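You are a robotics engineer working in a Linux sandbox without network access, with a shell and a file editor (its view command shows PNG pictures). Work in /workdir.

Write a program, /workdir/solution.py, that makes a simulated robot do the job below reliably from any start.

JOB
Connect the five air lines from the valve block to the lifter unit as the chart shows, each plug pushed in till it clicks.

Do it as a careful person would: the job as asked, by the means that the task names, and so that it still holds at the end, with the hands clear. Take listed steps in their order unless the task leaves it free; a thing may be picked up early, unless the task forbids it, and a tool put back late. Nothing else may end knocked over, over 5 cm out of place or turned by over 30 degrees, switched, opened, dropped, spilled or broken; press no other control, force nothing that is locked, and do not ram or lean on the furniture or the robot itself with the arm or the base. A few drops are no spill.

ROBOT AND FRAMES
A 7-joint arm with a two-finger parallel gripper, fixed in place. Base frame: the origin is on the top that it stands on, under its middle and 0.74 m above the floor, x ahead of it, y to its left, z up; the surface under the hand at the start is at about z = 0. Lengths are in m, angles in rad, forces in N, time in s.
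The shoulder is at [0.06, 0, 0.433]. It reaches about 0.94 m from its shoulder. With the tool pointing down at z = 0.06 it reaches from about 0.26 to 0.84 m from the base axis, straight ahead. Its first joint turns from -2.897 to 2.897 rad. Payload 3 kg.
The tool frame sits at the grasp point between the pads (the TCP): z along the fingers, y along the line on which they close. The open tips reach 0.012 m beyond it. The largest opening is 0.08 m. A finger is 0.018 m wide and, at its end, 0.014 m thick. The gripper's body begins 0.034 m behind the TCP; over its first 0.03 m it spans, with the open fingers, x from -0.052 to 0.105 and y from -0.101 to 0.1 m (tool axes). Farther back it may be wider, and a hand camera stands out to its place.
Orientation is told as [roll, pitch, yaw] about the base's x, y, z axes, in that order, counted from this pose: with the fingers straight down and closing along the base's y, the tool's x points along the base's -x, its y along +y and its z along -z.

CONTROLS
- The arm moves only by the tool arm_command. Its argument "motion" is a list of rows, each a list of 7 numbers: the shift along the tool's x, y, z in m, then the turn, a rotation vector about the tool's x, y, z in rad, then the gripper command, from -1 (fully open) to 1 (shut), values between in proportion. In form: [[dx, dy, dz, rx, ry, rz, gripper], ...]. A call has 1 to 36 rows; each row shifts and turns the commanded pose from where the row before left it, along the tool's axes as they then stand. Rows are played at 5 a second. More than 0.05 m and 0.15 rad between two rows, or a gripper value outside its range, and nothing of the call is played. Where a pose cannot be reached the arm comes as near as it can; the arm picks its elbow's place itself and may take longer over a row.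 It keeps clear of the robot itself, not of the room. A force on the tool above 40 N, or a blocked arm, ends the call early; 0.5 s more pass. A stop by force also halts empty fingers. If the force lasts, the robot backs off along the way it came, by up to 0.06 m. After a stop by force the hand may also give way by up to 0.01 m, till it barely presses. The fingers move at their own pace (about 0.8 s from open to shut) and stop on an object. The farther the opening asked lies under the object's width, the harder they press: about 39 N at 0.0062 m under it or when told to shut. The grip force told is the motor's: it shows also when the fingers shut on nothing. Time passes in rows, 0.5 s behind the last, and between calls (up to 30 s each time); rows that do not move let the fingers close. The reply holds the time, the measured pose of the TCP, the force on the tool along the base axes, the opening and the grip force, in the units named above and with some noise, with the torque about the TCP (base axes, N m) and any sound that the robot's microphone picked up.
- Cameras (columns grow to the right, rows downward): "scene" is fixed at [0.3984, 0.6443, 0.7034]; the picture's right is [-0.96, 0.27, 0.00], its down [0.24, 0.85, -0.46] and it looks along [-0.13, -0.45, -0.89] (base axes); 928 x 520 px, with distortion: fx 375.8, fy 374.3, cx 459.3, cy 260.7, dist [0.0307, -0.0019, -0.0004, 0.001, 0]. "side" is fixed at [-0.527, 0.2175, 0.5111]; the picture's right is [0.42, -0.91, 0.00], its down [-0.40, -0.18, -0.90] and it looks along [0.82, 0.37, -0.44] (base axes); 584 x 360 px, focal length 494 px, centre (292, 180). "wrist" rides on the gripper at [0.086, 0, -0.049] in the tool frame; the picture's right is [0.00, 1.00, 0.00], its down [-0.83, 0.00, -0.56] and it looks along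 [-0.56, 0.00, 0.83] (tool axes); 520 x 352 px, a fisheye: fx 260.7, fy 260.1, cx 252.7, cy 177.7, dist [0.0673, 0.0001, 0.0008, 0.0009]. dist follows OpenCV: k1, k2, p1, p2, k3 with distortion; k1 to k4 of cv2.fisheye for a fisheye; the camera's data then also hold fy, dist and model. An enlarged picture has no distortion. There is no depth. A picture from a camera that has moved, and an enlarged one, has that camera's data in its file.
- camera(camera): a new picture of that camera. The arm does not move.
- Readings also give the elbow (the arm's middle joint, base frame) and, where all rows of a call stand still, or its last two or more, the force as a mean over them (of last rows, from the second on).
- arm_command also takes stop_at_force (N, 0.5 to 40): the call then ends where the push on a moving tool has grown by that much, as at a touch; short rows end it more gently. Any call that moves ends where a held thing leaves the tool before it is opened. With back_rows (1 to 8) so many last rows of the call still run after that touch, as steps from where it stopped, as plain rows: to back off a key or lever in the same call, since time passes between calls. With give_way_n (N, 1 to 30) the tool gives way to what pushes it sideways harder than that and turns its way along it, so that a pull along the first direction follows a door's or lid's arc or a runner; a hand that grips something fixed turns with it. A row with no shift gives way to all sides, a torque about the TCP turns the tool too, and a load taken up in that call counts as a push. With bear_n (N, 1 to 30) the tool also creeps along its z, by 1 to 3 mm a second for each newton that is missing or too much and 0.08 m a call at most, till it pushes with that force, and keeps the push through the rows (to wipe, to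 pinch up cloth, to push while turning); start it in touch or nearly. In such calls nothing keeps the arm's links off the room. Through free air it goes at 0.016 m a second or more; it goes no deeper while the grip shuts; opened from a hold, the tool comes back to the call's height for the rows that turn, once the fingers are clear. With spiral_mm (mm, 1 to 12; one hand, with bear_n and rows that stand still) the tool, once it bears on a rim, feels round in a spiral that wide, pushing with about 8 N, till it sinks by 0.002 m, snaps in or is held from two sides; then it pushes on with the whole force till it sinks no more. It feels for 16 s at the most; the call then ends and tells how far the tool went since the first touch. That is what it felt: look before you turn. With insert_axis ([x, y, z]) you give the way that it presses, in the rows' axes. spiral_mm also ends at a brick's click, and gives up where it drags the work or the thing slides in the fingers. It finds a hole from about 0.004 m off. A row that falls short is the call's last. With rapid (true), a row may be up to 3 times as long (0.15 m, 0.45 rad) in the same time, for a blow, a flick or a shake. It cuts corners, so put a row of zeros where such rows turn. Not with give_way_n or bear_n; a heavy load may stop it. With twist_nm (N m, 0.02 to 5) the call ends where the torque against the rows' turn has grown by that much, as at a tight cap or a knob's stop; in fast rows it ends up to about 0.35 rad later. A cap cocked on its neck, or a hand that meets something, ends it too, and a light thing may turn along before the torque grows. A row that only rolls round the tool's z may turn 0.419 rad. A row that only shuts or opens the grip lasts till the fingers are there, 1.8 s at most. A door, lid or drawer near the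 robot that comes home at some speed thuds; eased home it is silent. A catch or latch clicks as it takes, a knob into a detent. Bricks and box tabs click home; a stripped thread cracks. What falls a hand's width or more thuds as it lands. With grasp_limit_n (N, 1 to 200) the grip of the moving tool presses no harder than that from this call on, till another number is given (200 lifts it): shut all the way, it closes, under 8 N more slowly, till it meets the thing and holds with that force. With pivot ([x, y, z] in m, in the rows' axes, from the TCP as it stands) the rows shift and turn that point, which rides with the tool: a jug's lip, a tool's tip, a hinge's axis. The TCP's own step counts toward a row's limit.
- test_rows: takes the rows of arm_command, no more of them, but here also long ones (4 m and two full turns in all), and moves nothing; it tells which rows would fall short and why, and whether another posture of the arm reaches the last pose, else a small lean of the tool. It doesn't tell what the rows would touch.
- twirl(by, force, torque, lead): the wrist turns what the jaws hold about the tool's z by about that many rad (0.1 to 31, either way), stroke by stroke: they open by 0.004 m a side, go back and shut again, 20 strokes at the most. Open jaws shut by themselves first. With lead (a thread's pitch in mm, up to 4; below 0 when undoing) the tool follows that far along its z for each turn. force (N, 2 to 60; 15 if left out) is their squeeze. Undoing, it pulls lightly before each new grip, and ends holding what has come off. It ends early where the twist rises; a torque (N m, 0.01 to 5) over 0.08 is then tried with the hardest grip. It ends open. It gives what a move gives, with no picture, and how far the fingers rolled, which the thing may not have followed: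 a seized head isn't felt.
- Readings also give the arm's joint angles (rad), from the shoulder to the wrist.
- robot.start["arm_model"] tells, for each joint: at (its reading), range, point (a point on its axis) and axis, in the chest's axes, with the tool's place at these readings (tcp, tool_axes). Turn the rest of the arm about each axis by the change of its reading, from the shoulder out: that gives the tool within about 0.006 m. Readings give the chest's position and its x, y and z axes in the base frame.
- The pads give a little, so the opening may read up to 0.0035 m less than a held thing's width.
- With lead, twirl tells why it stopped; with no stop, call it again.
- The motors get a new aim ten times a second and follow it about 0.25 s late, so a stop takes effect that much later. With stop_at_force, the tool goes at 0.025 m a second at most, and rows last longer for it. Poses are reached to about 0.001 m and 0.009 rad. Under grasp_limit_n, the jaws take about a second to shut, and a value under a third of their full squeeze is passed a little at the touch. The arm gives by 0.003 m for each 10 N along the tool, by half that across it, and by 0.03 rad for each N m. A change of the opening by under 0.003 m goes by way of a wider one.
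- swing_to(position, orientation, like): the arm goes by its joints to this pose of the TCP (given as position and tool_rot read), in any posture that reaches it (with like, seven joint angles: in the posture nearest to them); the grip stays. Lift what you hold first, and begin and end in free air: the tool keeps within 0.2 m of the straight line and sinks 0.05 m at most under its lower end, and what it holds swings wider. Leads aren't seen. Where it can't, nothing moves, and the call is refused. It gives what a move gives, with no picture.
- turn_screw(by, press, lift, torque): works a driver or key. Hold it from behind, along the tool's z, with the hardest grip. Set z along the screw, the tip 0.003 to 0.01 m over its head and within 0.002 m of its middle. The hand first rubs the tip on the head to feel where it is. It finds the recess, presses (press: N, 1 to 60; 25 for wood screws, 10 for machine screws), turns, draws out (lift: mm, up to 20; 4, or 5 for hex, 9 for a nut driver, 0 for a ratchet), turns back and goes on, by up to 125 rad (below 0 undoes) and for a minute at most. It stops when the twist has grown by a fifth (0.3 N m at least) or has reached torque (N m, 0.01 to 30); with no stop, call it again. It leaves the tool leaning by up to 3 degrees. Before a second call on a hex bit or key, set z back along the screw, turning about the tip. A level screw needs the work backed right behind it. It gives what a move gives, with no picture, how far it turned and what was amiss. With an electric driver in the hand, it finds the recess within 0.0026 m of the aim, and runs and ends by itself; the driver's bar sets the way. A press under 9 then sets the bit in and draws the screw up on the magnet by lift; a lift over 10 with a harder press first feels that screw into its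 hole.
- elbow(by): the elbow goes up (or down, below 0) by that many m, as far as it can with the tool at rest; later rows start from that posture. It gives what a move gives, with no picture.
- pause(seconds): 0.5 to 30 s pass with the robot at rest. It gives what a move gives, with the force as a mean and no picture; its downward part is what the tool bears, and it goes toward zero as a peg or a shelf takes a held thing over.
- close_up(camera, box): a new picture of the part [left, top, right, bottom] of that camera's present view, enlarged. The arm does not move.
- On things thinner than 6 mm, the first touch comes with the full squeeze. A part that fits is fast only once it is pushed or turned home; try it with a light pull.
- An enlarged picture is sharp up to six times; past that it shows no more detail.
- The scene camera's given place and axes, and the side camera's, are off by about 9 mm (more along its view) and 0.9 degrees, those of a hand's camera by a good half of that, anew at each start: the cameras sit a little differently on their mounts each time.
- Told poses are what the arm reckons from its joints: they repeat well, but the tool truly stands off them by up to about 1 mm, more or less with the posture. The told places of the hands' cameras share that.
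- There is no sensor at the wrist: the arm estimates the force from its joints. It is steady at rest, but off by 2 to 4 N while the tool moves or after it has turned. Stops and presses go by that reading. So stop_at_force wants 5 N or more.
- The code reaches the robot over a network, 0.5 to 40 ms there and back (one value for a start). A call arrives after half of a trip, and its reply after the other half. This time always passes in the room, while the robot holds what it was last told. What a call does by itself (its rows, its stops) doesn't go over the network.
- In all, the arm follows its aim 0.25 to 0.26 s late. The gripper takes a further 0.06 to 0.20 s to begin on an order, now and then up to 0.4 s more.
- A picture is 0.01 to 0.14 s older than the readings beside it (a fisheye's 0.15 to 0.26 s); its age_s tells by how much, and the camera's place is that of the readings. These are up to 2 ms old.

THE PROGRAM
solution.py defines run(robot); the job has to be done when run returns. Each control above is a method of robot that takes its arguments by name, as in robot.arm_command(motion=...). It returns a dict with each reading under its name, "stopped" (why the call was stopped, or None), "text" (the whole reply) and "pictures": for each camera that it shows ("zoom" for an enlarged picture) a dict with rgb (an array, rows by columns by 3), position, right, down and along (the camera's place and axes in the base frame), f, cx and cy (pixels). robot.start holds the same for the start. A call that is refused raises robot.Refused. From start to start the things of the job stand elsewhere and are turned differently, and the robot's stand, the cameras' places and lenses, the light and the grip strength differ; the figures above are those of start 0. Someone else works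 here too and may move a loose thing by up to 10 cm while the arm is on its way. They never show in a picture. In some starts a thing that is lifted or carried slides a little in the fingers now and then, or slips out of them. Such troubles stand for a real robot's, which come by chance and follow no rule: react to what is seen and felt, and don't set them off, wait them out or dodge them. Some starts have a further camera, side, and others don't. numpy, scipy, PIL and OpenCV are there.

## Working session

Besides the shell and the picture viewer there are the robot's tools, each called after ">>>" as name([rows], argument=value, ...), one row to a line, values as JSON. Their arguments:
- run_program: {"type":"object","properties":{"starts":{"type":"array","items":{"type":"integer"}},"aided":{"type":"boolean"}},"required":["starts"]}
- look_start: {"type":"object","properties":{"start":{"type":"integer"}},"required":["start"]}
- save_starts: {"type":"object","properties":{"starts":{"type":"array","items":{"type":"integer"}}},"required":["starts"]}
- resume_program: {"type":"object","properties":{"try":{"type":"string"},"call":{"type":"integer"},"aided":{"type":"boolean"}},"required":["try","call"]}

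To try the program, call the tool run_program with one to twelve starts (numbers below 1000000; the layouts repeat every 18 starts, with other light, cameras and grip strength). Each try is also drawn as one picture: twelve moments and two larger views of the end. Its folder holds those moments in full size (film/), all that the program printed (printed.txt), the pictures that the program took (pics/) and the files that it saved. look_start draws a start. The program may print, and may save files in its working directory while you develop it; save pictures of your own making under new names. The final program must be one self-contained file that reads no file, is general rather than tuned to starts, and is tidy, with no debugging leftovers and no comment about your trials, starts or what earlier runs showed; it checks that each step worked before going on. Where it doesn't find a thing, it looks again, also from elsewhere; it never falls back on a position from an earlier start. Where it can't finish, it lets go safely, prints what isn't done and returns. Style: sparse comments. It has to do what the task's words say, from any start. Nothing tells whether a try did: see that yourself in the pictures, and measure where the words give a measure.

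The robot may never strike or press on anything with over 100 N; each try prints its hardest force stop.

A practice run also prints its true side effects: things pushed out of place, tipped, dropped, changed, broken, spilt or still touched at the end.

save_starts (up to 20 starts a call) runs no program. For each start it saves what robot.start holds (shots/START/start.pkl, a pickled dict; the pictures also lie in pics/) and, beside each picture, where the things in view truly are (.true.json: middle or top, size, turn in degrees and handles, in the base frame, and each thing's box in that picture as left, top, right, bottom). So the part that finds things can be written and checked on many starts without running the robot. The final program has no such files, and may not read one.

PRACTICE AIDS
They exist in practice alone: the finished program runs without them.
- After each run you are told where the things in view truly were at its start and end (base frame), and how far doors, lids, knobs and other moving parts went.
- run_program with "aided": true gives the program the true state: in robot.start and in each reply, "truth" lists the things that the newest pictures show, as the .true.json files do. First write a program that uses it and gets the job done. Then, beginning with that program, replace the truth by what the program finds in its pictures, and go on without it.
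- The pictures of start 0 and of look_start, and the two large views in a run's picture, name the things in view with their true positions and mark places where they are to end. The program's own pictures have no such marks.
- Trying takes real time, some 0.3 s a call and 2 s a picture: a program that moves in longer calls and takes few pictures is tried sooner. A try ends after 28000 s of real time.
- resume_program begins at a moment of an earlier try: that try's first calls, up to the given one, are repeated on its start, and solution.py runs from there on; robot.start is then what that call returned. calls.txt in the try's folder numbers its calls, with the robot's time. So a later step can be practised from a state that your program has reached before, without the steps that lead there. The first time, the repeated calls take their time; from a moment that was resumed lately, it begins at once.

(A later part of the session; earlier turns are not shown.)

```bash
cd /workdir; cat src/50_arm.py; cat src/70_job.py
```

```text
# ---------------------------------------------------------------- the arm

class Arm:
    def __init__(self, robot):
        self.robot, self.reading = robot, robot.start
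        self.opening = robot.start["width"]
        self.mount = np.zeros(6)
        self.heard = ""
        self.pose = self.measured()

    def tool(self):
        turn = Rotation.from_euler("xyz", self.reading["tool_rot"]).as_matrix()
        return np.array(self.reading["position"], float), turn @ TOOL_ZERO

    def measured(self):
        at, axes = self.tool()
        heading, roll, tilt = Rotation.from_matrix(axes @ np.diag([1.0, -1.0, -1.0])).as_euler("ZXY")
        wound = bearing(at - SHOULDER) + np.pi - self.reading["joint angles"][6]
        return Pose(at, wound + wrap(heading - wound), tilt, roll)

    def force(self):
        return np.array(self.reading.get("mean force", self.reading["ft_force"]), float)

    def holds_plug(self):
        return self.opening == 0 and self.reading["width"] > 0.008

    def rows(self, poses, step, turn):
        rows, here = [], self.pose
        for goal in poses:
            a, b = np.r_[here.at, here[1:]], np.r_[goal.at, goal[1:]]
            count = max(1, int(np.ceil(max(np.linalg.norm((b - a)[:3]) / step, np.linalg.norm((b - a)[3:]) / turn))))
            for x in np.linspace(a, b, count + 1)[1:]:
                there = Pose(x[:3], *x[3:])
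                rotation = Rotation.from_matrix(here.axes.T @ there.axes).as_rotvec()
                grip = np.clip(1 - self.opening / 0.04, -1, 1)
                rows.append(np.r_[(there.at - here.at) @ here.axes, rotation, grip].tolist())
                here = there
        return rows

    def note(self, reply):
        self.reading = reply
        self.heard += " " + str(reply.get("heard", ""))

    def go(self, *poses, step=0.045, turn=0.13, rest=0, opening=None, **options):
        """Move through the poses; False if the robot stopped or fell short on the way."""
        if opening is not None:
            self.opening = opening
        rows = self.rows(poses + poses[-1:] * rest, step, turn)
        for first in range(0, len(rows), 36):
            self.note(self.robot.arm_command(motion=rows[first:first + 36], **options))
            if self.reading["stopped"] or "out of reach" in self.reading["text"] or "bear_n" in options:
                self.pose = self.measured()
                return False
        self.pose = poses[-1]
        return True

    def travel(self, pose, height=HIGH, **options):
        """Take the empty hand to a pose, over everything on the table."""
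        if abs(self.reading["joint angles"][2]) > 1.1 and self.pose.at[2] > LOW:
            self.raise_elbow()
        pose = within_reach(pose)
        over = [p.lifted(height) for p in (self.pose, pose) if p.at[2] < height - 0.005]
        return self.go(*over, pose, rest=2, **options)

    def reaches(self, *poses):
        return "would fall short" not in self.robot.test_rows(motion=self.rows(poses, 1.0, 0.8))["text"]

    def raise_elbow(self):
        self.note(self.robot.elbow(by=0.3))
        self.pose = self.measured()

    def unfold(self, pose):
        """Swing to a pose high above the table, in a posture with the elbow up."""
        turn = Rotation.from_matrix(pose.axes @ TOOL_ZERO).as_euler("xyz")
        like = [bearing(pose.at - SHOULDER), 0.3, 0.0, 2.0, 0.0, 0.7, np.pi - wrist_turn(pose)]
        with suppress(self.robot.Refused):
            self.note(self.robot.swing_to(position=pose.at.tolist(), orientation=turn.tolist(), like=like))
            self.pose = self.measured()

    def view(self, box=None):
        if box is None:
            picture = self.robot.camera(camera="wrist")["pictures"]["wrist"]
        else:
            picture = self.robot.close_up(camera="wrist", box=[int(round(x)) for x in box])["pictures"]["zoom"]
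        return View(picture, self.mount, self.tool())

    def enlarged(self, pixels, margin):
        """An enlarged square picture that takes in these pixels of the hand camera."""
        size = np.array(self.robot.start["pictures"]["wrist"]["rgb"].shape[1::-1])
        pixels = np.clip(pixels, 0, size)
        half = min(np.ptp(pixels, axis=0).max() / 2 + margin, 140)
        middle = np.clip((pixels.min(0) + pixels.max(0)) / 2, half, size - half)
        return self.view(np.r_[middle - half, middle + half])

    def view_of(self, points, margin=10):
        first, (at, axes) = self.robot.start, self.tool()
        turn = Rotation.from_euler("xyz", first["tool_rot"]).as_matrix() @ TOOL_ZERO
        as_at_first = (np.asarray(points) - at) @ axes @ turn.T + first["position"]
        return self.enlarged(View(first["pictures"]["wrist"], self.mount).project(as_at_first), margin)


# ---------------------------------------------------------------- the job

class Job:
    def __init__(self, robot):
        self.arm = Arm(robot)
        self.bench = self.layout = None
        self.shifts, self.setbacks = Counter(), Counter()
        self.tried = []

    def survey(self):
        blocks, names = find_blocks(self.arm, find_lines(self.arm))
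        self.bench = Bench(blocks, names, find_chart(self.arm, between(*blocks)))

    def overview(self):
        """Look for the loose plugs, from one place after another until all of them are seen."""
        arm, bench, frame = self.arm, self.bench, self.bench.frame
        layouts = []
        for u, v, turn, tilt, least in ((0, 0.19, 6, -9, 0.55), (-0.06, 0.09, 6, -16, 0.5), (0.06, 0.13, 20, -12, 0.45)):
            arm.travel(unwound(Pose(frame.point(u, v, 0.32), frame.heading + np.radians(turn), np.radians(tilt))))
            table = TableMap([arm.view(box) for box in HALVES], frame.point(0, 0.2), 0.5, 0.0013, bench.blocks)
            if bench.edge is None:
                bench.find_edge(table)
            layouts.append(Layout(bench, table, least))
            for p in layouts[-1].plugs: log("  plug", p.colour, frame.local(p.at)[:2], np.degrees(wrap(p.heading + np.pi - frame.heading)), p.score, len(p.tube))
            if len(layouts[-1].plugs) + len(bench.seated) == len(bench.ports):
                break
            log("MISSING plugs")
        self.layout = max(layouts, key=lambda layout: sum(plug.score for plug in layout.plugs))
        self.layout.choose_order(self.setbacks)
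        return self.layout

    def look_down_on(self, point, heading):
        """A fine map round a point, from straight above it."""
        pose = Pose(at_height(point, HIGH + 0.005), heading, np.radians(-15))
        turn = wrist_turn(pose)
        pose = pose._replace(heading=heading + np.clip(turn, np.radians(50), np.radians(380)) - turn)
        self.arm.travel(pose.shifted(-0.067 * level(pose.heading)), opening=OPENING)
        view = self.arm.view_of([point + 0.06 * level(angle) for angle in range(6)])
        return TableMap([view], point, 0.09, 0.0008, self.bench.blocks)

    def take(self, pose, opening, widths):
        """Lower the open fingers and shut them on something of such a width."""
        arm = self.arm
        if not arm.go(pose.lifted(0.11), pose.shifted(0.022 * UP), step=0.03, opening=opening):
            raise Failed("the hand does not get above it")
        free = arm.force()[2]
        arm.go(*(pose.shifted(z * UP) for z in (0.002, 0.001, 0.0005, 0)), step=0.005, stop_at_force=14)
        height = arm.tool()[0][2]
        if height > pose.at[2] + 0.0055:
            raise Failed("the fingers do not get down beside it")
        if arm.force()[2] > free + 3:
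            arm.go(pose.lifted(max(height, pose.at[2]) + 0.0004))
        if not arm.go(arm.pose, opening=0.0, rest=2):
            arm.go(arm.pose.shifted(0.0005 * UP), rest=3)
        log("took", arm.reading["width"], (arm.tool()[0][2] - pose.at[2]) * 1000, arm.force()[2] - free, arm.reading["joint angles"][2])
        if not widths[0] < arm.reading["width"] < widths[1]:
            raise Failed("the fingers did not shut on it")

    def let_go(self):
        arm = self.arm
        if arm.opening == 0:
            arm.go(arm.pose, opening=arm.reading["width"] + 0.009, rest=2)
        if arm.pose.at[2] < LOW:
            arm.go(arm.pose.lifted(LOW + 0.005), step=0.02)

    def shift_line(self, focus):
        """Move the focus plug's line, or one that crowds it, by the tube."""
        arm, bench = self.arm, self.bench
        clear = (move for move in self.layout.moves(focus, self.tried)
                 if min(bench.clearance(move.pose), bench.clearance(move.goal)) > 0.004)
        move = next((m for m in islice(clear, 20) if arm.reaches(m.pose.lifted(HIGH), m.pose, m.goal)), None)
        if move is None:
            raise Failed("its tube cannot be reached")
        log("shift", move.colour, move.cost, bench.frame.local(move.pose.at)[:2], (move.goal.at - move.pose.at) @ bench.frame.axes[:, :2], np.degrees([wrist_turn(move.pose), move.goal.heading - move.pose.heading, move.pose.tilt]).round(), move.lifted)
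        self.tried.append(move.pose.at)
        near = self.look_down_on(move.pose.at, move.pose.heading)
        across, side = np.arange(-0.012, 0.0121, 0.0005), level(move.pose.heading + np.pi / 2)
        profile = near.read(cv2.blur(near.masks[move.colour], (5, 5)), move.pose.at + np.outer(across, side))
        if profile.max() < 0.5:
            raise Failed("its tube has moved")
        pose = move.pose.shifted(across[np.argmax(profile - 15 * abs(across))] * side)
        self.take(pose, 0.012, (0.0008, 0.0055))
        goal = move.goal.shifted(0.004 * UP)
        if move.lifted:
            done = arm.go(pose.lifted(0.055), goal.lifted(0.055), goal.lifted(0.035), step=0.015)
            arm.go(arm.pose.lifted(goal.at[2]), step=0.005, stop_at_force=14)
        else:
            guard = {"stop_at_force": 8} if self.layout.is_pinned(focus) else {}
            done = arm.go(pose.lifted(goal.at[2]), goal, step=0.012, **guard)
        if not done:
            raise Failed("its tube is caught")
        self.tried.pop()
        self.let_go()

    def pick(self, plug, port, patient):
        """Take a plug from behind. While patient, only where nothing else lies under the fingers."""
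        arm, bench = self.arm, self.bench
        easiest = min(plug_grasps(bench, plug, port), key=lambda grasp: grasp[0], default=None)
        if easiest is None:
            raise Blocked("its plug cannot be reached")
        if patient and self.layout.is_pinned(plug):
            raise Blocked("its plug lies under a connected line")
        near = self.look_down_on(plug.at, easiest[1].heading)
        seen = min(near.plugs(plug.colour, 0.45), key=lambda p: gap(p.at, plug.at), default=None)
        if seen is None or gap(seen.at, plug.at) > 0.012:
            raise Failed("its plug has moved")
        neighbours = [other for other in self.layout.plugs if other is not plug]
        things, foreign = near.with_stems(near.lines, neighbours), near.others(plug.colour)
        along, across = np.moveaxis((near.points - seen.point(0)) @ Frame(seen.at, seen.heading).axes[:, 1::-1], -1, 0)
        own = (abs(across) < np.where(along > -0.003, 0.0095, 0.007)) & (abs(along - 0.01) < 0.03)
        things = np.where(own, foreign * (abs(across) < 0.006), things).astype(np.float32)
        grasps = []
        for cost, pose, opening in plug_grasps(bench, seen, port):
            reach = opening / 2 + FINGER + 0.0015
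            clutter = near.area(things, pose.at, pose.heading, (-0.013, 0.011), (-reach, reach))
            if clutter < 12 or not patient:
                grasps.append((cost + clutter / 6, pose, opening, clutter))
        grasps.sort(key=lambda grasp: grasp[0])
        grasp = next((g for g in grasps[:12] if arm.reaches(g[1].lifted(0.11), g[1])), None)
        if grasp is None:
            raise Blocked("another line lies against its plug")
        log("grasp", seen.score, plug_error(seen), "cost", grasp[0], np.degrees([wrist_turn(grasp[1]), grasp[1].roll]).round(), *grasp[2:])
        self.take(grasp[1], grasp[2], (0.0115, 0.0146 if patient else 0.0155))

    def roll_at(self, port):
        """How far the hand has to lean sideways at a port to keep clear of the robot's stand."""
        for roll in np.radians([0, 4, -4, 7, -7, 10, -10, 13, -13]):
            before = port.standoff(roll)
            home = USUAL_GRIP.pose(port.point(COLLAR_END) - 0.003 * UP, port.heading, roll)
            if self.arm.reaches(self.arm.pose.lifted(LOW), before.lifted(LOW), before, home):
                return roll
        raise Failed("its port cannot be reached")

    def carry(self, port, roll):
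        """Bring the held plug before its port, towing the rest of the line outside the connected ones."""
        arm, bench, block = self.arm, self.bench, port.block
        goal = port.standoff(roll)
        (u, v, _), (u_port, _, _) = block.local([arm.pose.at, goal.at])
        way = [arm.pose._replace(at=block.point(u, max(v, 0.1), LOW))]
        lane = 0.11
        if len(bench.open_ports(port.colour)) == 2 and abs(u - u_port) > 0.2:
            lane = max(v, 0.21)
            way.append(Pose(block.point(0.7 * u + 0.3 * u_port, lane, LOW), (arm.pose.heading + goal.heading) / 2, TILT))
        way += [goal._replace(at=block.point(u_port, lane, LOW)), goal.lifted(LOW)]
        if not arm.go(arm.pose.lifted(0.04), *map(within_reach, way), goal, step=0.03, rest=2):
            raise Failed("it was stopped on the way to its port")

    def push_in(self, port, roll, force):
        """From the standoff, aim the held plug at the port and push; True if it clicks and holds."""
        arm, block = self.arm, port.block
        view = arm.view([180, 190, 340, 350])
        grip = measure_grip(view, port.colour)
        seen = sight_port(view, block, port.index, 0.005)
        log("grip", ((grip.rear - USUAL_GRIP.rear) @ USUAL_GRIP.axes.T * 1000).round(1), np.degrees(grip.tilt - TILT), grip.fit, grip_error(grip, port.colour, arm), "port", seen and ((seen[0] - port.point()) @ block.axes * 1000).round(1), "roll", roll)
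        home = grip.pose((seen[0] if seen else port.point()) + COLLAR_END * block.out, port.heading, roll)
        if grip.fit < 0.25 or abs(grip.tilt - TILT) > 0.2 or self.bench.clearance(home) < 0.001:
            raise Failed("it sits badly in the fingers")
        if not arm.go(*(home.shifted((STEM_LENGTH + s) * block.out) for s in (0.01, 0.004)), step=0.012):
            return False
        arm.go(arm.pose, rest=2, bear_n=force, spiral_mm=4, insert_axis=(-block.out @ arm.pose.axes).tolist())
        log("pushed", ((arm.pose.at - home.at) @ block.axes * 1000).round(1), (arm.force() @ block.axes).round(1))
        if "snap" not in str(arm.reading.get("heard")):
            return False
        seat = arm.pose
        arm.go(seat.shifted(0.002 * block.out), rest=2)
        if (arm.tool()[0] - seat.at) @ block.out > 0.0016:
            log("LOOSE", (arm.tool()[0] - seat.at) @ block.out, arm.force() @ block.axes)
            return False
        arm.go(seat.shifted(0.001 * block.out))
        return True

    def insert(self, port, roll):
        arm = self.arm
        for force in (20, 25, 28):
            if self.push_in(port, roll, force):
                self.bench.seated.add(port)
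                self.let_go()
                return
            log("NO CLICK")
            out = (port.standoff(roll).at - arm.pose.at) @ port.block.out
            arm.go(arm.pose.shifted(out * port.block.out), port.standoff(roll), step=0.006, rest=2)
            if not arm.holds_plug():
                break
        raise Failed("it did not click")

    def put_down(self, colour):
        """Lay a held plug on a free part of the table, and let go."""
        arm, bench, frame = self.arm, self.bench, self.bench.frame
        if arm.holds_plug() and arm.pose.at[2] > 0.025:
            us, vs, swings = np.meshgrid(np.arange(-0.3, 0.31, 0.015), np.arange(0.1, 0.27, 0.015), (0, 0.5, 1))
            rears = flat(frame.origin) + (us * flat(frame.right) + vs * flat(frame.out)).ravel()
            ways = -np.exp(1j * (frame.heading + swings.ravel()))
            best = np.argmin(sum(self.layout.place_costs(colour, rears, ways)) + 15 * abs(rears - flat(arm.pose.at))
                             + 2000 * bench.stretch(colour, rears - 0.04 * ways, TUBE_LENGTH - 0.04))
            spot = unwound(USUAL_GRIP.pose(spatial(rears[best]) + 0.005 * UP, np.angle(-ways[best])))
            u, v, z = frame.local(arm.pose.at)
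            back = arm.pose._replace(at=frame.point(u, max(v, 0.055), z))
            log("put down", frame.local(spot.at))
            arm.go(back, back.lifted(LOW), spot.lifted(LOW), spot.lifted(0.04), step=0.02)
            if arm.holds_plug():
                arm.go(arm.pose.lifted(spot.at[2]), step=0.005, stop_at_force=14)
        self.let_go()

    def inspect(self):
        """Look down on the blocks; how far the plug at each port stands out, or None where there is none."""
        arm, proud = self.arm, {}
        offsets = np.arange(-0.004, 0.016, 0.0005)
        for block in self.bench.blocks:
            arm.travel(unwound(Pose(block.point(0, -0.04, 0.19), block.heading + 0.1, np.radians(-15))), opening=OPENING)
            view = arm.view_of([block.point(u, v, PORT_HEIGHT) for u in (-0.1, 0.1) for v in (0, 0.07)])
            table = TableMap([view], block.point(0, 0.03), 0.12, 0.0008, height=PORT_HEIGHT)
            for port in (port for port in self.bench.ports if port.block is block):
                places = port.point(COLLAR_END - BODY_LENGTH / 2) + np.outer(offsets, block.out)
                scores = table.plug_scores(port.colour, places, [block.heading + np.pi])[:, 0]
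                proud[port] = offsets[scores.argmax()] if scores.max() > 0.25 else None
                log("  seat", port.name, port.colour, offsets[scores.argmax()] * 1000, scores.max())
        return proud

    def check_ports(self):
        """Bring the record of seated plugs up to date, and seat again a plug that hangs in its port."""
        arm, bench = self.arm, self.bench
        arm.heard = ""
        proud = self.inspect()
        bench.seated = {port for port in bench.seated if proud[port] is not None and proud[port] < 0.004}
        for port in bench.ports:
            if port not in bench.seated and proud[port] is not None and self.setbacks[port] < 2:
                log("RESEAT", port.name, proud[port])
                self.setbacks[port] += 1
                pose = USUAL_GRIP.pose(port.point(COLLAR_END + proud[port]) - 0.003 * UP, port.heading)
                with self.attempt(port.colour):
                    arm.travel(pose.lifted(HIGH))
                    roll = self.roll_at(port)
                    self.take(pose._replace(roll=roll), 0.025, (0.0115, 0.0155))
                    arm.go(arm.pose.shifted(0.02 * port.block.out), port.standoff(roll), step=0.006, rest=2)
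                    self.insert(port, roll)

    @contextmanager
    def attempt(self, colour):
        try:
            yield
        except (Failed, self.arm.robot.Refused) as why:
            log("FAILED", colour, why)
            self.setbacks[colour] += 1
            self.put_down(colour)

    def advance(self, layout):
        """Connect one more plug, or else shift a line that is in the way."""
        bench, colour = self.bench, layout.order[0]
        plug, port = layout.next_end(colour)
        for other in sorted(layout.foreign(colour), key=lambda p: -bench.depth([colour], p.at)):
            if bench.depth([colour], other.at) > -ARC_MARGIN and self.shifts[port, other.colour] < 3:
                self.shifts[port, other.colour] += 1
                log("clear", other.colour)
                with self.attempt(other.colour):
                    self.shift_line(other)
                return
        log("connect", colour, port.name)
        with self.attempt(colour):
            try:
                self.pick(plug, port, patient=self.shifts[port] % 4 < 3)
            except Blocked as why:
                log("BLOCKED", why)
                self.shift_line(plug)
                return
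            finally:
                self.shifts[port] += 1
            roll = self.roll_at(port)
            self.carry(port, roll)
            self.insert(port, roll)

    def connect_all(self):
        bench = self.bench
        for _ in range(45):
            if len(bench.seated) == len(bench.ports) or "pop" in self.arm.heard:
                self.check_ports()
                if len(bench.seated) == len(bench.ports):
                    return
            layout = self.overview()
            log("===== order", *layout.order)
            if layout.plugs:
                self.advance(layout)
            else:
                before = len(bench.seated)
                self.check_ports()
                if len(bench.seated) == before:
                    raise Failed("the remaining plugs are not in sight")


def run(robot):
    job = Job(robot)
    job.survey()
    job.connect_all()
    print(len(job.bench.seated), sum(job.shifts.values()) - 10, dict(job.setbacks))
```

```bash
cd /workdir; cat src/10_view.py; cat src/60_survey.py; cat dev/x4.py
```

```text
# ---------------------------------------------------------------- pictures

class View:
    """A picture with its lens; `mount` corrects the told place and axes of the camera."""

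    def __init__(self, picture, mount=np.zeros(6), tool=None):
        self.picture, self.tool = picture, tool
        self.rgb = np.asarray(picture["rgb"], np.float32)
        self.focal = np.array([picture["f"], picture.get("fy", picture["f"])])
        self.centre = np.array([picture["cx"], picture["cy"]]) - 0.5
        told = np.column_stack([picture[k] for k in ("right", "down", "along")])
        self.told = np.array(picture["position"], float), Rotation.from_matrix(told).as_matrix()
        self.remount(mount)

    def remount(self, mount):
        at, axes = self.told
        self.at = at + axes @ mount[:3]
        self.axes = axes @ Rotation.from_rotvec(mount[3:]).as_matrix()

    def project(self, points):
        q = (np.asarray(points) - self.at) @ self.axes
        xy = q[..., :2] / np.maximum(q[..., 2:], 1e-4)
        r2 = (xy ** 2).sum(-1, keepdims=True) + 1e-12
        model, k = self.picture.get("model"), self.picture.get("dist")
        if model == "fisheye":
            t = np.arctan(np.sqrt(r2))
            xy = xy * t * np.polyval([*k[::-1], 1], t * t) / np.sqrt(r2)
        elif k is not None:
            r2 = np.minimum(r2, 6)
            skew = np.array([k[3], k[2]])
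            xy = xy * (np.polyval([k[4], k[1], k[0], 1], r2) + 2 * (xy @ skew)[..., None]) + r2 * skew
        return xy * self.focal + self.centre

    def ray(self, pixel):
        xy = (np.asarray(pixel, float) - self.centre) / self.focal
        if self.picture.get("model") == "fisheye":
            dist = np.asarray(self.picture["dist"], float)
            xy = cv2.fisheye.undistortPoints(xy[None, None], np.eye(3), dist)[0, 0]
        return unit(self.axes @ (*xy, 1.0))

    def on_level(self, pixel, z):
        ray = self.ray(pixel)
        return self.at + ray * (z - self.at[2]) / min(ray[2], -1e-3)

    def sample(self, points):
        return lookup(self.rgb, self.project(points))

    def inside(self, pixels):
        return np.all((pixels >= 1) & (pixels <= np.array(self.rgb.shape[1::-1]) - 2), axis=-1)

    def past_fingers(self, points):
        """Whether the line of sight to each point stays on the camera's side of the finger tips."""
        if self.tool is None:
            return np.ones(np.shape(points)[:-1], bool)
        at, axes = self.tool
        edge = at + axes @ (0.013, 0.0, 0.016) - self.at
        return (points - self.at) @ np.cross(axes[:, 1], edge) > 0


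def hues(rgb):
    """How surely each pixel is red, blue, yellow or green, from 0 to 1."""
    r, g, b = np.moveaxis(rgb / (rgb.sum(-1, keepdims=True) + 20), -1, 0)
    return {"red": ramp(r - np.maximum(g, b), 0.14, 0.26),
            "blue": ramp(b - np.maximum(r, g), 0.05, 0.15),
            "yellow": ramp(np.minimum(r, g) - b, 0.15, 0.23),
            "green": ramp(np.minimum(g - r, 2 * (g - b)), 0.05, 0.14)}


def behind_box(eye, points, low, high):
    """Whether a box hides each point from the eye (all in the box's axes)."""
    with np.errstate(divide="ignore", invalid="ignore"):
        a, b = (low - eye) / (points - eye), (high - eye) / (points - eye)
    near, far = np.minimum(a, b).max(-1), np.maximum(a, b).min(-1)
    return (near <= far) & (near <= 1) & (far >= 0)


class Plug(namedtuple("Plug", "colour at heading score tube", defaults=(None,))):
    """A loose plug: its body's middle, the way that its stem points, and points along its tube."""

    def point(self, from_rear):
        return self.at + (from_rear - BODY_LENGTH / 2) * level(self.heading)


class TableMap:
    """Views from one place, laid flat at the height of the plugs' axes."""

    def __init__(self, views, middle, half, cell, blocks=(), height=PLUG_RADIUS):
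        self.eye, self.cell = views[0].at, cell
        self.corner = at_height(middle, height) - (half, half, 0)
        steps = np.arange(0, 2 * half, cell)
        self.points = points = lattice(self.corner, level(0), steps, level(np.pi / 2), steps)
        self.rgb, self.seen = np.zeros(points.shape, np.float32), np.zeros(points.shape[:2], bool)
        for view in views:
            pixels = view.project(points)
            shown = view.inside(pixels) & view.past_fingers(points)
            self.rgb[shown] = lookup(view.rgb, pixels)[shown]
            self.seen |= shown
        rest = points[self.seen]
        hidden = behind_box(self.eye, rest, *STAND)
        for block in blocks:
            low, high = (-BLOCK_HALF - 0.006, -0.5, 0), (BLOCK_HALF + 0.006, 0.005, BLOCK_TOP + 0.005)
            hidden |= behind_box(block.local(self.eye), block.local(rest), np.array(low), np.array(high))
        self.seen[self.seen] = ~hidden
        self.masks = hues(self.rgb)
        coloured = np.max(list(self.masks.values()), axis=0)
        value = self.rgb.max(-1)
        self.shade = value / self.table_brightness(value, self.seen & (coloured < 0.3))
        self.masks["black"] = ramp(self.shade, 0.6, 0.42) * (1 - coloured)
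        self.masks = {c: (m * self.seen).astype(np.float32) for c, m in self.masks.items()}
        self.lines = np.max(list(self.masks.values()), axis=0)
        warmth = (self.rgb[..., 0] - self.rgb[..., 2]) / (self.rgb.sum(-1) + 20)
        bare = self.seen & (self.lines < 0.1)
        usual = np.median(warmth[bare]) if bare.any() else 0.0
        self.metal = (ramp(abs(warmth - usual), 0.025, 0.06) * (1 - self.lines) * self.seen).astype(np.float32)

    def table_brightness(self, value, bare):
        size = value.shape[::-1]
        fill = np.percentile(value[bare], 70) if bare.any() else 128
        small = cv2.resize(np.where(bare, value, fill).astype(np.uint8), None, fx=self.cell / 0.004,
                           fy=self.cell / 0.004, interpolation=cv2.INTER_AREA)
        return np.maximum(cv2.resize(cv2.medianBlur(small, 17), size).astype(np.float32), 0.4 * fill + 1)

    def read(self, layer, points):
        return lookup(layer, (np.asarray(points)[..., :2] - self.corner[:2]) / self.cell)

    def plug_scores(self, colour, places, headings):
        """How well a plug's outline fits at each place (rows) and heading (columns)."""
        own = self.masks[colour]
        doubt = np.maximum(self.lines - own, ~self.seen)
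        turns = np.exp(1j * np.asarray(headings))[None, :, None]
        middles = flat(places)[:, None, None]
        slant = (middles.mean() - flat(self.eye)) / (self.eye[2] - self.corner[2]) / turns
        widen = np.hypot(1, slant.imag)
        sideways, bulge = (1j + slant.imag * slant) / widen, slant.real / widen

        def mean(layer, along, across):
            a, c = (x.ravel() / 1000 for x in np.meshgrid(along, across))
            ahead = ramp(a, -BODY_LENGTH / 2, BODY_LENGTH / 2)
            rise = np.sqrt(np.maximum(PLUG_RADIUS ** 2 - c ** 2, 0)) * (a < 0.018)
            z = middles + turns * (a + c * sideways + rise * (bulge * ahead - abs(bulge) * (1 - ahead)))
            return self.read(layer.astype(np.float32), spatial(z)).mean(-1)

        body = mean(own + 0.55 * doubt, [-11, -9, -5, 0, 5, 9, 11], [-6.5, -4, 0, 4, 6.5])
        flanks = mean(own + 0.2 * doubt, [-11, -6, 0, 6, 11], [-12, -9.5, 9.5, 12])
        shoulders = mean(own, [-17, -14.5], [-6, 6])
        front = mean(own, [14, 16], [-5, 0, 5])
        tube = mean(own + 0.4 * doubt, [-16, -20, -24, -28], [0])
        stem = mean(self.metal - own, [16, 19, 23, 27], [-1.5, 1.5])
        widths = [mean(own, along, [-8, -4, 0, 4, 8]) for along in ([-6, 6], [-34, -22], [22, 34])]
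        no_neck = ramp(np.maximum(widths[1], widths[2]) / (widths[0] + 1e-3), 0.5, 0.9)
        return body - 0.7 * flanks - 0.25 * (shoulders + front) + 0.2 * (tube + stem) - 0.4 * no_neck - 0.3

    def plugs(self, colour, least=0.5):
        kernel = disc(0.007 / self.cell).astype(np.float32)
        fill = cv2.filter2D(self.masks[colour], -1, kernel / kernel.sum())
        fill = cv2.GaussianBlur(fill, (0, 0), 0.003 / self.cell)
        fill -= 0.5 * cv2.blur(self.masks[colour], (int(0.05 / self.cell),) * 2)
        peaks = np.argwhere((fill > 0.3) & (fill == cv2.dilate(fill, disc(0.008 / self.cell))))
        found = []
        for row, column in sorted(peaks, key=lambda p: -fill[tuple(p)])[:12]:
            at, heading = self.corner + np.array([column, row, 0]) * self.cell, 0.0
            for step, turn, turns in ((0.002, 10, 18), (0.0006, 2, 6)):
                offsets = np.arange(-3, 4) * step
                places = lattice(at, level(0), offsets, level(np.pi / 2), offsets).reshape(-1, 3)
                headings = heading + np.radians(np.arange(-turns, turns + 1) * turn)
                scores = self.plug_scores(colour, places, headings)
                weights = np.exp((scores - scores.max()) / (0.01 if turn < 10 else 1e-5))
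                at = weights.sum(1) @ places / weights.sum()
                heading = float(np.angle(weights.sum(0) @ np.exp(1j * headings)))
            found.append(Plug(colour, at, heading, float(scores.max())))
        return distinct(p for p in found if p.score >= least)

    def trace(self, plug):
        """Points along the tube that leaves a plug, TRACE_STEP apart, as far as it can be followed."""
        own = self.masks[plug.colour]
        gain = cv2.GaussianBlur(np.maximum(own, 0.45 * self.lines), (0, 0), 0.0012 / self.cell) - 0.3
        bends = np.radians(np.linspace(-24, 24, 9))
        paths = np.array([[flat(plug.point(0))]])
        ways, scores, best, top = np.array([plug.heading + np.pi]), np.zeros(1), paths[0], 0.0
        for _ in range(round(TUBE_LENGTH / TRACE_STEP)):
            ways = np.add.outer(ways, bends)
            tips = paths[:, -1:] + TRACE_STEP * np.exp(1j * ways)
            scores = (scores[:, None] + self.read(gain, spatial(tips)) - 3 * bends ** 2).ravel()
            tips, ways, order = tips.ravel(), ways.ravel(), np.argsort(-scores)
            states = np.round(np.column_stack([tips.real / 0.0015, tips.imag / 0.0015, ways / 0.15]))[order]
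            keep = order[np.sort(np.unique(states, axis=0, return_index=True)[1])[:60]]
            paths, ways, scores = np.column_stack([paths[keep // len(bends)], tips[keep]]), ways[keep], scores[keep]
            if scores[0] > top:
                best, top = paths[0], scores[0]
        return spatial(best)

    def cover(self, plug, colour):
        """How much of a plug's tube (m) a line of that colour hides."""
        fine = np.linspace(plug.tube, np.roll(plug.tube, 1, axis=0), 4, endpoint=False)[:, 1:].reshape(-1, 3)
        if not len(fine):
            return 0.0
        hidden = self.read(self.masks[colour], fine) * (1 - self.read(self.masks[plug.colour], fine))
        return float(hidden.sum()) * TRACE_STEP / 4

    def others(self, colour):
        return np.max([self.masks[c] for c in COLOURS if c != colour], axis=0) * (1 - self.masks[colour])

    def with_stems(self, layer, plugs):
        layer = layer.astype(np.float32)
        for plug, (end, width) in product(plugs, ((COLLAR_END - 0.006, 0.014), (PLUG_LENGTH - 0.002, 0.008))):
            a, b = (np.round((plug.point(s) - self.corner)[:2] / self.cell).astype(int).tolist() for s in (0.008, end))
            cv2.line(layer, a, b, 3.0, round(width / self.cell))
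        return layer

    def room(self, layer):
        """For each place, how far (m) the nearest thing in a layer is."""
        solid = cv2.GaussianBlur(layer, (0, 0), 0.001 / self.cell) > 0.5
        return np.minimum(cv2.distanceTransform((~solid).astype(np.uint8), cv2.DIST_L2, 3) * self.cell, 1)

    def area(self, layer, at, heading, along, across):
        """The area (mm²) that a layer fills within these bounds along and across a heading."""
        xs, ys = (np.arange(low, high, 0.001) + 0.0005 for low, high in (along, across))
        return float(self.read(layer, lattice(at, level(heading), xs, level(heading + np.pi / 2), ys)).sum())


def distinct(plugs, apart=0.013):
    kept = []
    for plug in sorted(plugs, key=lambda p: -p.score):
        if all(gap(plug.at, other.at) > apart for other in kept):
            kept.append(plug)
    return kept


# ---------------------------------------------------------------- the survey

HALVES = ([15, 0, 260, 245], [245, 0, 490, 245])


def aimed_at(target, heading, tilt, distance):
    """The pose at which the hand camera looks straight at the target."""
    pose = Pose(target, heading, np.radians(tilt))
    return unwound(pose.shifted(-pose.axes @ (CAMERA + distance * CAMERA_AXIS)))


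def coloured_plugs(table, least):
    return [plug for colour in COLOURS if colour != "black" for plug in table.plugs(colour, least)]


def find_lines(arm):
    """A frame in the midst of the loose plugs, which point against its v."""
    hints = []
    for name, picture in arm.robot.start["pictures"].items():
        view = View(picture, tool=arm.tool() if name == "wrist" else None)
        hints += [plug.at for plug in coloured_plugs(TableMap([view], SHOULDER, 0.9, 0.003), 0.48)]
    crowd = max(([p for p in hints if gap(p, q) < 0.35] for q in hints), key=len, default=[])
    places = [np.median(crowd, axis=0)] if len(crowd) >= 3 else []
    first = bearing(arm.pose.at - SHOULDER)
    places += [SHOULDER + 0.5 * level(a) for a in sorted(np.arange(-2, 2.1, 0.8), key=lambda a: abs(a - first))]
    for place in places:
        way = bearing(place - SHOULDER)
        above = at_height(SHOULDER + np.clip(gap(place, SHOULDER), 0.4, 0.62) * level(way), 0.37)
        pose = unwound(Pose(above, way + np.radians(80), np.radians(-15)))
        if abs(arm.reading["joint angles"][2]) > 0.9:
            arm.go(arm.pose.lifted(0.4))
            arm.unfold(pose.lifted(0.4))
        arm.travel(pose, 0.36, opening=0.03)
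        plugs = coloured_plugs(TableMap([arm.view(box) for box in HALVES], above, 0.6, 0.002), 0.62)
        ahead = sum(level(plug.heading) for plug in plugs)
        if np.linalg.norm(ahead) > 2.5:
            return Frame(np.mean([plug.at for plug in plugs], axis=0), bearing(-ahead))
    raise Failed("the air lines are not in sight")


def find_blocks(arm, lines):
    """The two blocks, left one first, and their ports' names. This also fixes the hand camera's mount."""
    for u, v, turn in ((0.05, 0.04, 0), (0.05, 0.1, -20), (0.0, 0.1, 25), (0.0, 0.0, 90), (0.0, 0.0, 180)):
        arm.travel(unwound(Pose(lines.point(u, v, 0.21), lines.heading + np.radians(turn), np.radians(18))))
        views = [arm.view(box) for box in ([15, 25, 270, 280], [235, 25, 490, 280])]
        blocks = rows_of_ports(views)
        if len(blocks) != 2:
            continue
        blocks = sorted(blocks, key=lambda block: block.origin @ blocks[0].right)
        try:
            blocks, mount = adjust(views, blocks, arm.mount, 0.012)
            for b, turn, tilt, distance in ((0, 0, 12, 0.18), (0, 50, 0, 0.2), (1, 50, 15, 0.21), (1, 15, 0, 0.17)):
                block = blocks[b]
                arm.travel(aimed_at(block.point(0, 0.01, PORT_HEIGHT), block.heading + np.radians(turn), tilt, distance))
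                views.append(arm.view_of([block.port(0), block.port(4)], 25))
            blocks, mount = adjust(views, blocks, mount, 0.016)
            blocks, arm.mount = adjust(views, blocks, mount, 0.004)
            names = [read_labels(views, block) for block in blocks]
            if sorted(names[0] + names[1]) == list(NUMBERS + LETTERS):
                return blocks, names
        except Failed:
            continue
    raise Failed("the valve block and the lifter unit are not in sight")


def find_chart(arm, frame):
    for u, v, turn, tilt in ((0.02, 0.03, 10, 22), (0.02, -0.05, 10, 18), (-0.12, 0.0, 20, 22), (0.12, 0.0, 0, 22)):
        arm.travel(unwound(Pose(frame.point(u, v, 0.34), frame.heading + np.radians(turn), np.radians(tilt))))
        with suppress(Failed):
            ends = np.concatenate(list(chart_bars(arm.view()).values()))
            return read_chart(arm.enlarged(ends, 0.22 * np.ptp(ends, axis=0).max()))
    raise Failed("the chart cannot be read")


def run(robot):
    job = Job(robot); job.survey(); arm, bench = job.arm, job.bench; f = bench.frame
    def tell(tag, colour):
        r = robot.camera(camera="scene"); v = View(r["pictures"]["scene"]); c = v.project(f.point(0, 0.15, 0.2))
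        r = robot.close_up(camera="scene", box=[int(max(0, c[0] - 170)), int(max(0, c[1] - 150)), int(min(927, c[0] + 170)), int(min(519, c[1] + 150))])
        log("T", tag, f.local(arm.pose.at), *[f"{f.local(t['centre'])} {np.degrees(wrap(np.radians(t['yaw'] - 90) - f.heading)):.0f} {t['tilt']}" for t in r["truth"] if t["name"] == colour + " plug"])
    for colour, which, spot in (("yellow", 0, (-0.13, 0.2)), ("green", 1, (-0.13, 0.22)), ("blue", 0, (-0.16, 0.22))):
        L = job.overview()
        plug = sorted(L.loose[colour], key=curl)[which]; port = bench.open_ports(colour)[1]
        mate = sorted(L.loose[colour], key=curl)[1 - which]
        job.pick(plug, port, False)
        top = arm.pose._replace(at=at_height(mate.point(-0.04), 0.3))
        arm.go(arm.pose.lifted(0.05), within_reach(top), step=0.03); tell("mid", colour)
        arm.go(within_reach(top.lifted(0.47)), step=0.03, rest=2); tell("top", colour)
        S = f.point(*spot); end = port.standoff(0).lifted(LOW + 0.01).shifted(0.04 * f.out)
        arm.go(end._replace(at=at_height(S, 0.47) - 0.04 * f.out), step=0.02, rest=5); tell("over", colour)
        a = arm.pose.at
        P = [end._replace(at=at_height(a + (end.at - a) * x, z)) for x, z in ((0, 0.41), (0.3, 0.35), (0.6, 0.27), (0.85, 0.18), (1, 0.095))]
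        arm.go(*P[:3], step=0.02); tell("half", colour)
        arm.go(*P[3:], port.standoff(0).lifted(LOW), port.standoff(0), step=0.02, rest=2); tell("down", colour)
        job.insert(port, 0)
        L = job.overview(); plug, port = L.next_end(colour)
        job.pick(plug, port, False)
        g = port.standoff(0)
        arm.go(arm.pose.lifted(0.05), Pose(at_height((arm.pose.at + g.at) / 2 + 0.04 * f.right, 0.17), (arm.pose.heading + g.heading) / 2, TILT), g.shifted(0.03 * f.out).lifted(0.14), g.lifted(LOW), g, step=0.025, rest=2)
        job.insert(port, 0)
    job.overview()
run = spied(run)
```

```bash
cd /workdir; cat dev/s.py; echo ------; cat dev/o.py; echo -----; cat dev/t8.py; echo -----; cat dev/kin.py; echo ----; cat dev/p.py; ls dev runs | head -120; sed -n 1,25p src/30_grip.py
```

```text
"""s.py run [starts] : condensed logs"""
import sys,glob,re
for d in sorted(glob.glob(f'/workdir/runs/{int(sys.argv[1]):03d}_start*')):
    s=d.split('start')[1]
    if len(sys.argv)>2 and s not in sys.argv[2:]: continue
    out=[]; last=''
    for l in open(d+'/log.txt'):
        g=re.match(r'\[(\d+) (\d+)s\] +(.*)',l)
        if not g: out.append(l[:110]); continue
        c,t,x=g.groups()
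        if x.startswith('====='):
            o=''.join({'black':'k'}.get(w,w[0]) for w in x.split()[2:])
            if not last.endswith(o): out.append('<'+o+'>')
            last=o
        elif x.startswith('connect'): out.append(f'{c}:'+x.split()[1][:3]+x.split()[2])
        elif x.startswith('clear'): out.append(f'{c}:clear')
        elif x.startswith('shift'): out.append('~'+x.split()[1][:3]+('^' if 'True' in x else ''))
        elif x.startswith('BLOCKED'): out.append('B('+x.split()[-1]+')')
        elif x.startswith('MISSING'): out.append('M')
        elif x[:4].isupper() and x[:2].isalpha(): out.append(f'**{c}:{x.replace('FAILED ','').replace('the fingers ','')[:40]}**')
        elif x.startswith('>'):
            if 'heard: snap' in x and 'pop' not in x: out.append('ok')
            elif 'approached as far as the arm can: row 1' not in x or len(x)>70: out.append(f'[{c}:'+x[2:].replace('stopped in row','').replace('the force on the tool','F').replace('(the readings are from after the stop)','').replace('out of reach, approached as far as the arm can','OOR')[:70]+']')
        elif x.startswith('real'): out.append(f'END {t}s {x}')
    t=' '.join(out); print('==',s,t if len(t)<1100 else t[:1000]+' ... '+t[-60:])
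------
"""o.py cols run:call,call|all -> overview maps"""
from lib import *
cols=int(sys.argv[1]); F=[];N=[]
for a in sys.argv[2:]:
    dd,cs=a.split(':'); r,s=dd.split('_'); d=f'/workdir/runs/{int(r):03d}_start{s}'; S=shots_of(d); M,B=mount_of(d); f=between(*B)
    O=[(a,b) for a,b in zip(S,S[1:]) if a[2].get('box')==HALVES[0] and a[0]>12]
    if cs!='all': O=[[o for o in O if o[0][0]<=int(c)][-1] for c in cs.split(',')]
    for o in O:
        m=TableMap([View(loadpic(x[3]),M,tool_of(x[4])) for x in o],f.point(0,0.2),0.5,0.0015)
        F.append(Top(m,f,0.76/(1400//cols),0.38,-0.02,0.42).im); N.append(f'{dd}:{o[1][0]}')
mont(F,'/workdir/v/m.png',cols,F[0].shape[1],F[0].shape[0],N)
-----
"""t8.py run:call[:colour index] ... planner pictures"""
from lib import *
import lib,re
CH={'red': ('1', 'B'), 'blue': ('2', 'A'), 'yellow': ('3', 'D'), 'black': ('4', 'E'), 'green': ('5', 'C')}
def state(dd,c):
    r,s=dd.split('_'); d=f'/workdir/runs/{int(r):03d}_start{s}'; S=shots_of(d); M,B=mount_of(d); f=between(*B)
    O=[(a,b) for a,b in zip(S,S[1:]) if a[2].get('box')==HALVES[0] and a[0]>12]; o=([o for o in O if o[0][0]<=int(c)] or O[:1])[-1]
    m=TableMap([View(loadpic(x[3]),M,tool_of(x[4])) for x in o],f.point(0,0.2),0.5,0.0013,B)
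    bench=Bench(B,[list(NUMBERS),list(LETTERS)],CH); bench.find_edge(m)
    for l in open(d+'/log.txt'):
        g=re.match(r'\[(\d+) ',l)
        if g and int(g[1])>o[0][0]: break
        if '] connect' in l: name=l.split()[-1]
        if 'heard: snap' in l: bench.seated|={p for p in bench.ports if p.name==name}
    L=Layout(bench,m,0.55); L.choose_order(Counter()); return L
if __name__=='__main__':
  ims=[];N=[]
  for a in sys.argv[1:]:
    dd,c,*w=a.split(':'); t=time.time(); L=state(dd,c); bench=L.bench; f=bench.frame; t1=time.time()
    T=Top(L.table,f,0.00165,0.38,-0.02,0.42); col=L.order[0]
    focus=max(L.foreign(col),key=lambda p:bench.depth([col],p.at),default=None)
    if w: focus=sorted(L.loose[w[0]],key=lambda p:f.local(p.at)[0])[int(w[1])]
    elif focus is None or bench.depth([col],focus.at)<-ARC_MARGIN: focus=L.next_end(col)[0]
    Mv=[m for m in L.moves(focus,[])[:60] if min(bench.clearance(m.pose),bench.clearance(m.goal))>0.004]; T.plug(focus)
    m=Mv[0]; T.line([m.pose.at,m.goal.at]); cv2.circle(T.im,tuple(T.px(m.pose.at)),4,(255,255,255)); T.line([m.goal.at-0.015*level(m.goal.heading),m.goal.at+0.015*level(m.goal.heading)],(255,0,255))
    print(a,round(m.cost,1),m.colour,m.lifted,np.degrees([wrist_turn(m.pose),m.goal.heading-m.pose.heading]).round(),'t %.1f %.1f'%(t1-t,time.time()-t1))
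    ims.append(T.im);N.append(a+' '+' '.join(c[:3] for c in L.order))
  mont(ims,'../v/m.png',3,461,267,N)
-----
from lib import *
M=pickle.load(open('../shots/0/start.pkl','rb'))['arm_model']
Q0=np.array(M['at']); RG=np.array(M['range']); PT=np.array(M['point'])+[0,0,0.433]; AX=unit(M['axis']); TCP=np.array(M['tcp'])+[0,0,0.433]; TA=np.array(M['tool_axes']).T
def rod(a,t):
    K=np.array([[0,-a[2],a[1]],[a[2],0,-a[0]],[-a[1],a[0],0]]); return np.eye(3)+np.sin(t)*K+(1-np.cos(t))*K@K
def fk(q):
    R=np.eye(3); t=np.zeros(3); P=[];A=[]
    for i in range(7):
        P.append(R@PT[i]+t); A.append(R@AX[i]); r=rod(AX[i],q[i]-Q0[i]); t=t+R@(PT[i]-r@PT[i]); R=R@r
    return R@TCP+t,R@TA,np.array(P),np.array(A)
def swivel(q):
    p,R,P,A=fk(q); w=unit(P[5]-SHOULDER); e=P[3]-SHOULDER; up=unit(UP-w*(w@UP)); return np.degrees(np.arctan2(e@np.cross(up,w),e@up))
def ik(pose,q7):
    az=bearing(pose.at-SHOULDER); best=None
    for sw in (0,0.5,-0.5):
        q=np.clip([az+sw,0.8,-sw,1.9,sw*2,0.5,q7],RG[:,0]+0.06,RG[:,1]-0.06)
        def f(q):
            p,R,_,_=fk(q); return np.r_[(p-pose.at)*1000,Rotation.from_matrix(R@pose.axes.T).as_rotvec()*300,swivel(q)*0.01]
        s=least_squares(f,q,bounds=(RG[:,0]+0.05,RG[:,1]-0.05),max_nfev=60)
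        if best is None or s.cost<best.cost: best=s
        if best.cost<0.005: break
    return best.x,np.linalg.norm(best.fun[:6])
if __name__=='__main__':
    for s,blocks in {9:[(0.6354,0.207,1.5718),(0.3654,0.2065,1.5718)],10:[(0.3766,0.5223,2.3568),(0.1857,0.3312,2.3575)],17:[(0.6865,0.2049,1.5716),(0.417,0.2036,1.5716)]}.items():
        B=[Frame(b,b[2]) for b in blocks]
        items=[('p1',B[0].point(-.08,.03,.05),B[0].heading),('pA',B[1].point(-.08,.03,.05),B[0].heading),('pE',B[1].point(.08,.03,.05),B[0].heading)]+[(p.colour,at_height(p.at,0.015),p.heading+np.pi) for p in sorted(truth_plugs(s),key=lambda p:(p.colour,-p.at[0]))[::2]]
        for n,at,h in items:
            o=f'{s} {n:7} r={gap(at,SHOULDER):.3f} rel={np.degrees(wrap(h-bearing(at-SHOULDER))):4.0f}'
            for nm,pose,q7 in (('R+',Pose(at,h,np.radians(10)),1.9),('R-',Pose(at,h,np.radians(10)),-3.5),('F',Pose(at,h+np.pi,np.radians(-36)),-0.5)):
                q,e=ik(pose,q7); o+=f' | {nm} err {e:4.1f} sw {swivel(q):4.0f} q5 {q[4]:5.2f} q6 {q[5]:5.2f} q7 {q[6]:5.2f}'
            print(o)
----
"""p.py cols w h run:call,call ... -> v/m.png (nearest picture at or before the call)"""
from lib import *
cols,w,h=map(int,sys.argv[1:4]); F=[];N=[]
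for a in sys.argv[4:]:
    d,cs=a.split(':'); r,s=d.split('_'); S=shots_of(f'/workdir/runs/{int(r):03d}_start{s}')
    for c in cs.split(','):
        x=[s for s in S if s[0]<=int(c)][-1]; F.append(x[3]); N.append(f'{d}:{x[0]}')
mont(F,'/workdir/v/m.png',cols,w,h,N)
dev:
ba0.py
base0.py
build.py
cam0.py
devtail.py
kin.py
lib.py
mont.py
o.py
p.py
r.py
s.py
t1.py
t2.py
t3.py
t4.py
t5.py
t6.py
t7.py
t8.py
t9.py
x1.py
x2.py
x3.py
x4.py

runs:
002_start7
003_start7
004_start7
005_start7
006_start7
007_start7
008_start10
008_start11
008_start17
008_start9
009_start0
009_start11
010_start1
010_start2
010_start3
010_start4
010_start5
010_start6
010_start8
010_start9
011_start0
011_start1
011_start11
011_start3
012_start0
012_start11
012_start3
012_start4
013_start0
013_start3
# ---------------------------------------------------------------- the plug in the fingers

class Grip(namedtuple("Grip", "rear tilt fit", defaults=(0.0,))):
    """A held plug: the middle of its rear face in tool axes, and the hand's tilt that makes it level."""

    @property
    def axes(self):
        """Along the plug, across it and up, as rows in tool axes."""
        c, s = np.cos(self.tilt), np.sin(self.tilt)
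        return np.array([[-c, 0, s], [0, 1, 0], [-s, 0, -c]])

    def pose(self, rear, heading, roll=0.0):
        """The pose that holds the plug level, with its rear face at that place and turned to `heading`."""
        pose = Pose(rear, heading, self.tilt, roll)
        return pose.shifted(-pose.axes @ self.rear)


USUAL_GRIP = Grip((-GRASP_FROM_REAR, 0, PLUG_RADIUS - ON_TABLE) @ Grip(None, TILT).axes, TILT)

# The body's circular edges: weight, distance from the rear face, radius, arc from the top, whether it is outline.
RIMS = ((0.1, 0.0, TUBE_RADIUS, (-100, 100), False), (0.15, 0.0, 0.0056, (-100, 100), False),
        (0.2, 0.0019, 0.00725, (-70, 70), False), (0.3, 0.0019, 0.00725, (95, 265), True),
        (0.25, 0.0232, 0.00715, (-60, 60), True))
TINTS = {"red": (1, -1, 0), "blue": (-1, 0, 1), "yellow": (0.5, 0.5, -1), "black": (-0.3, -0.4, -0.3), "green": (-1, 1, 0)}
```

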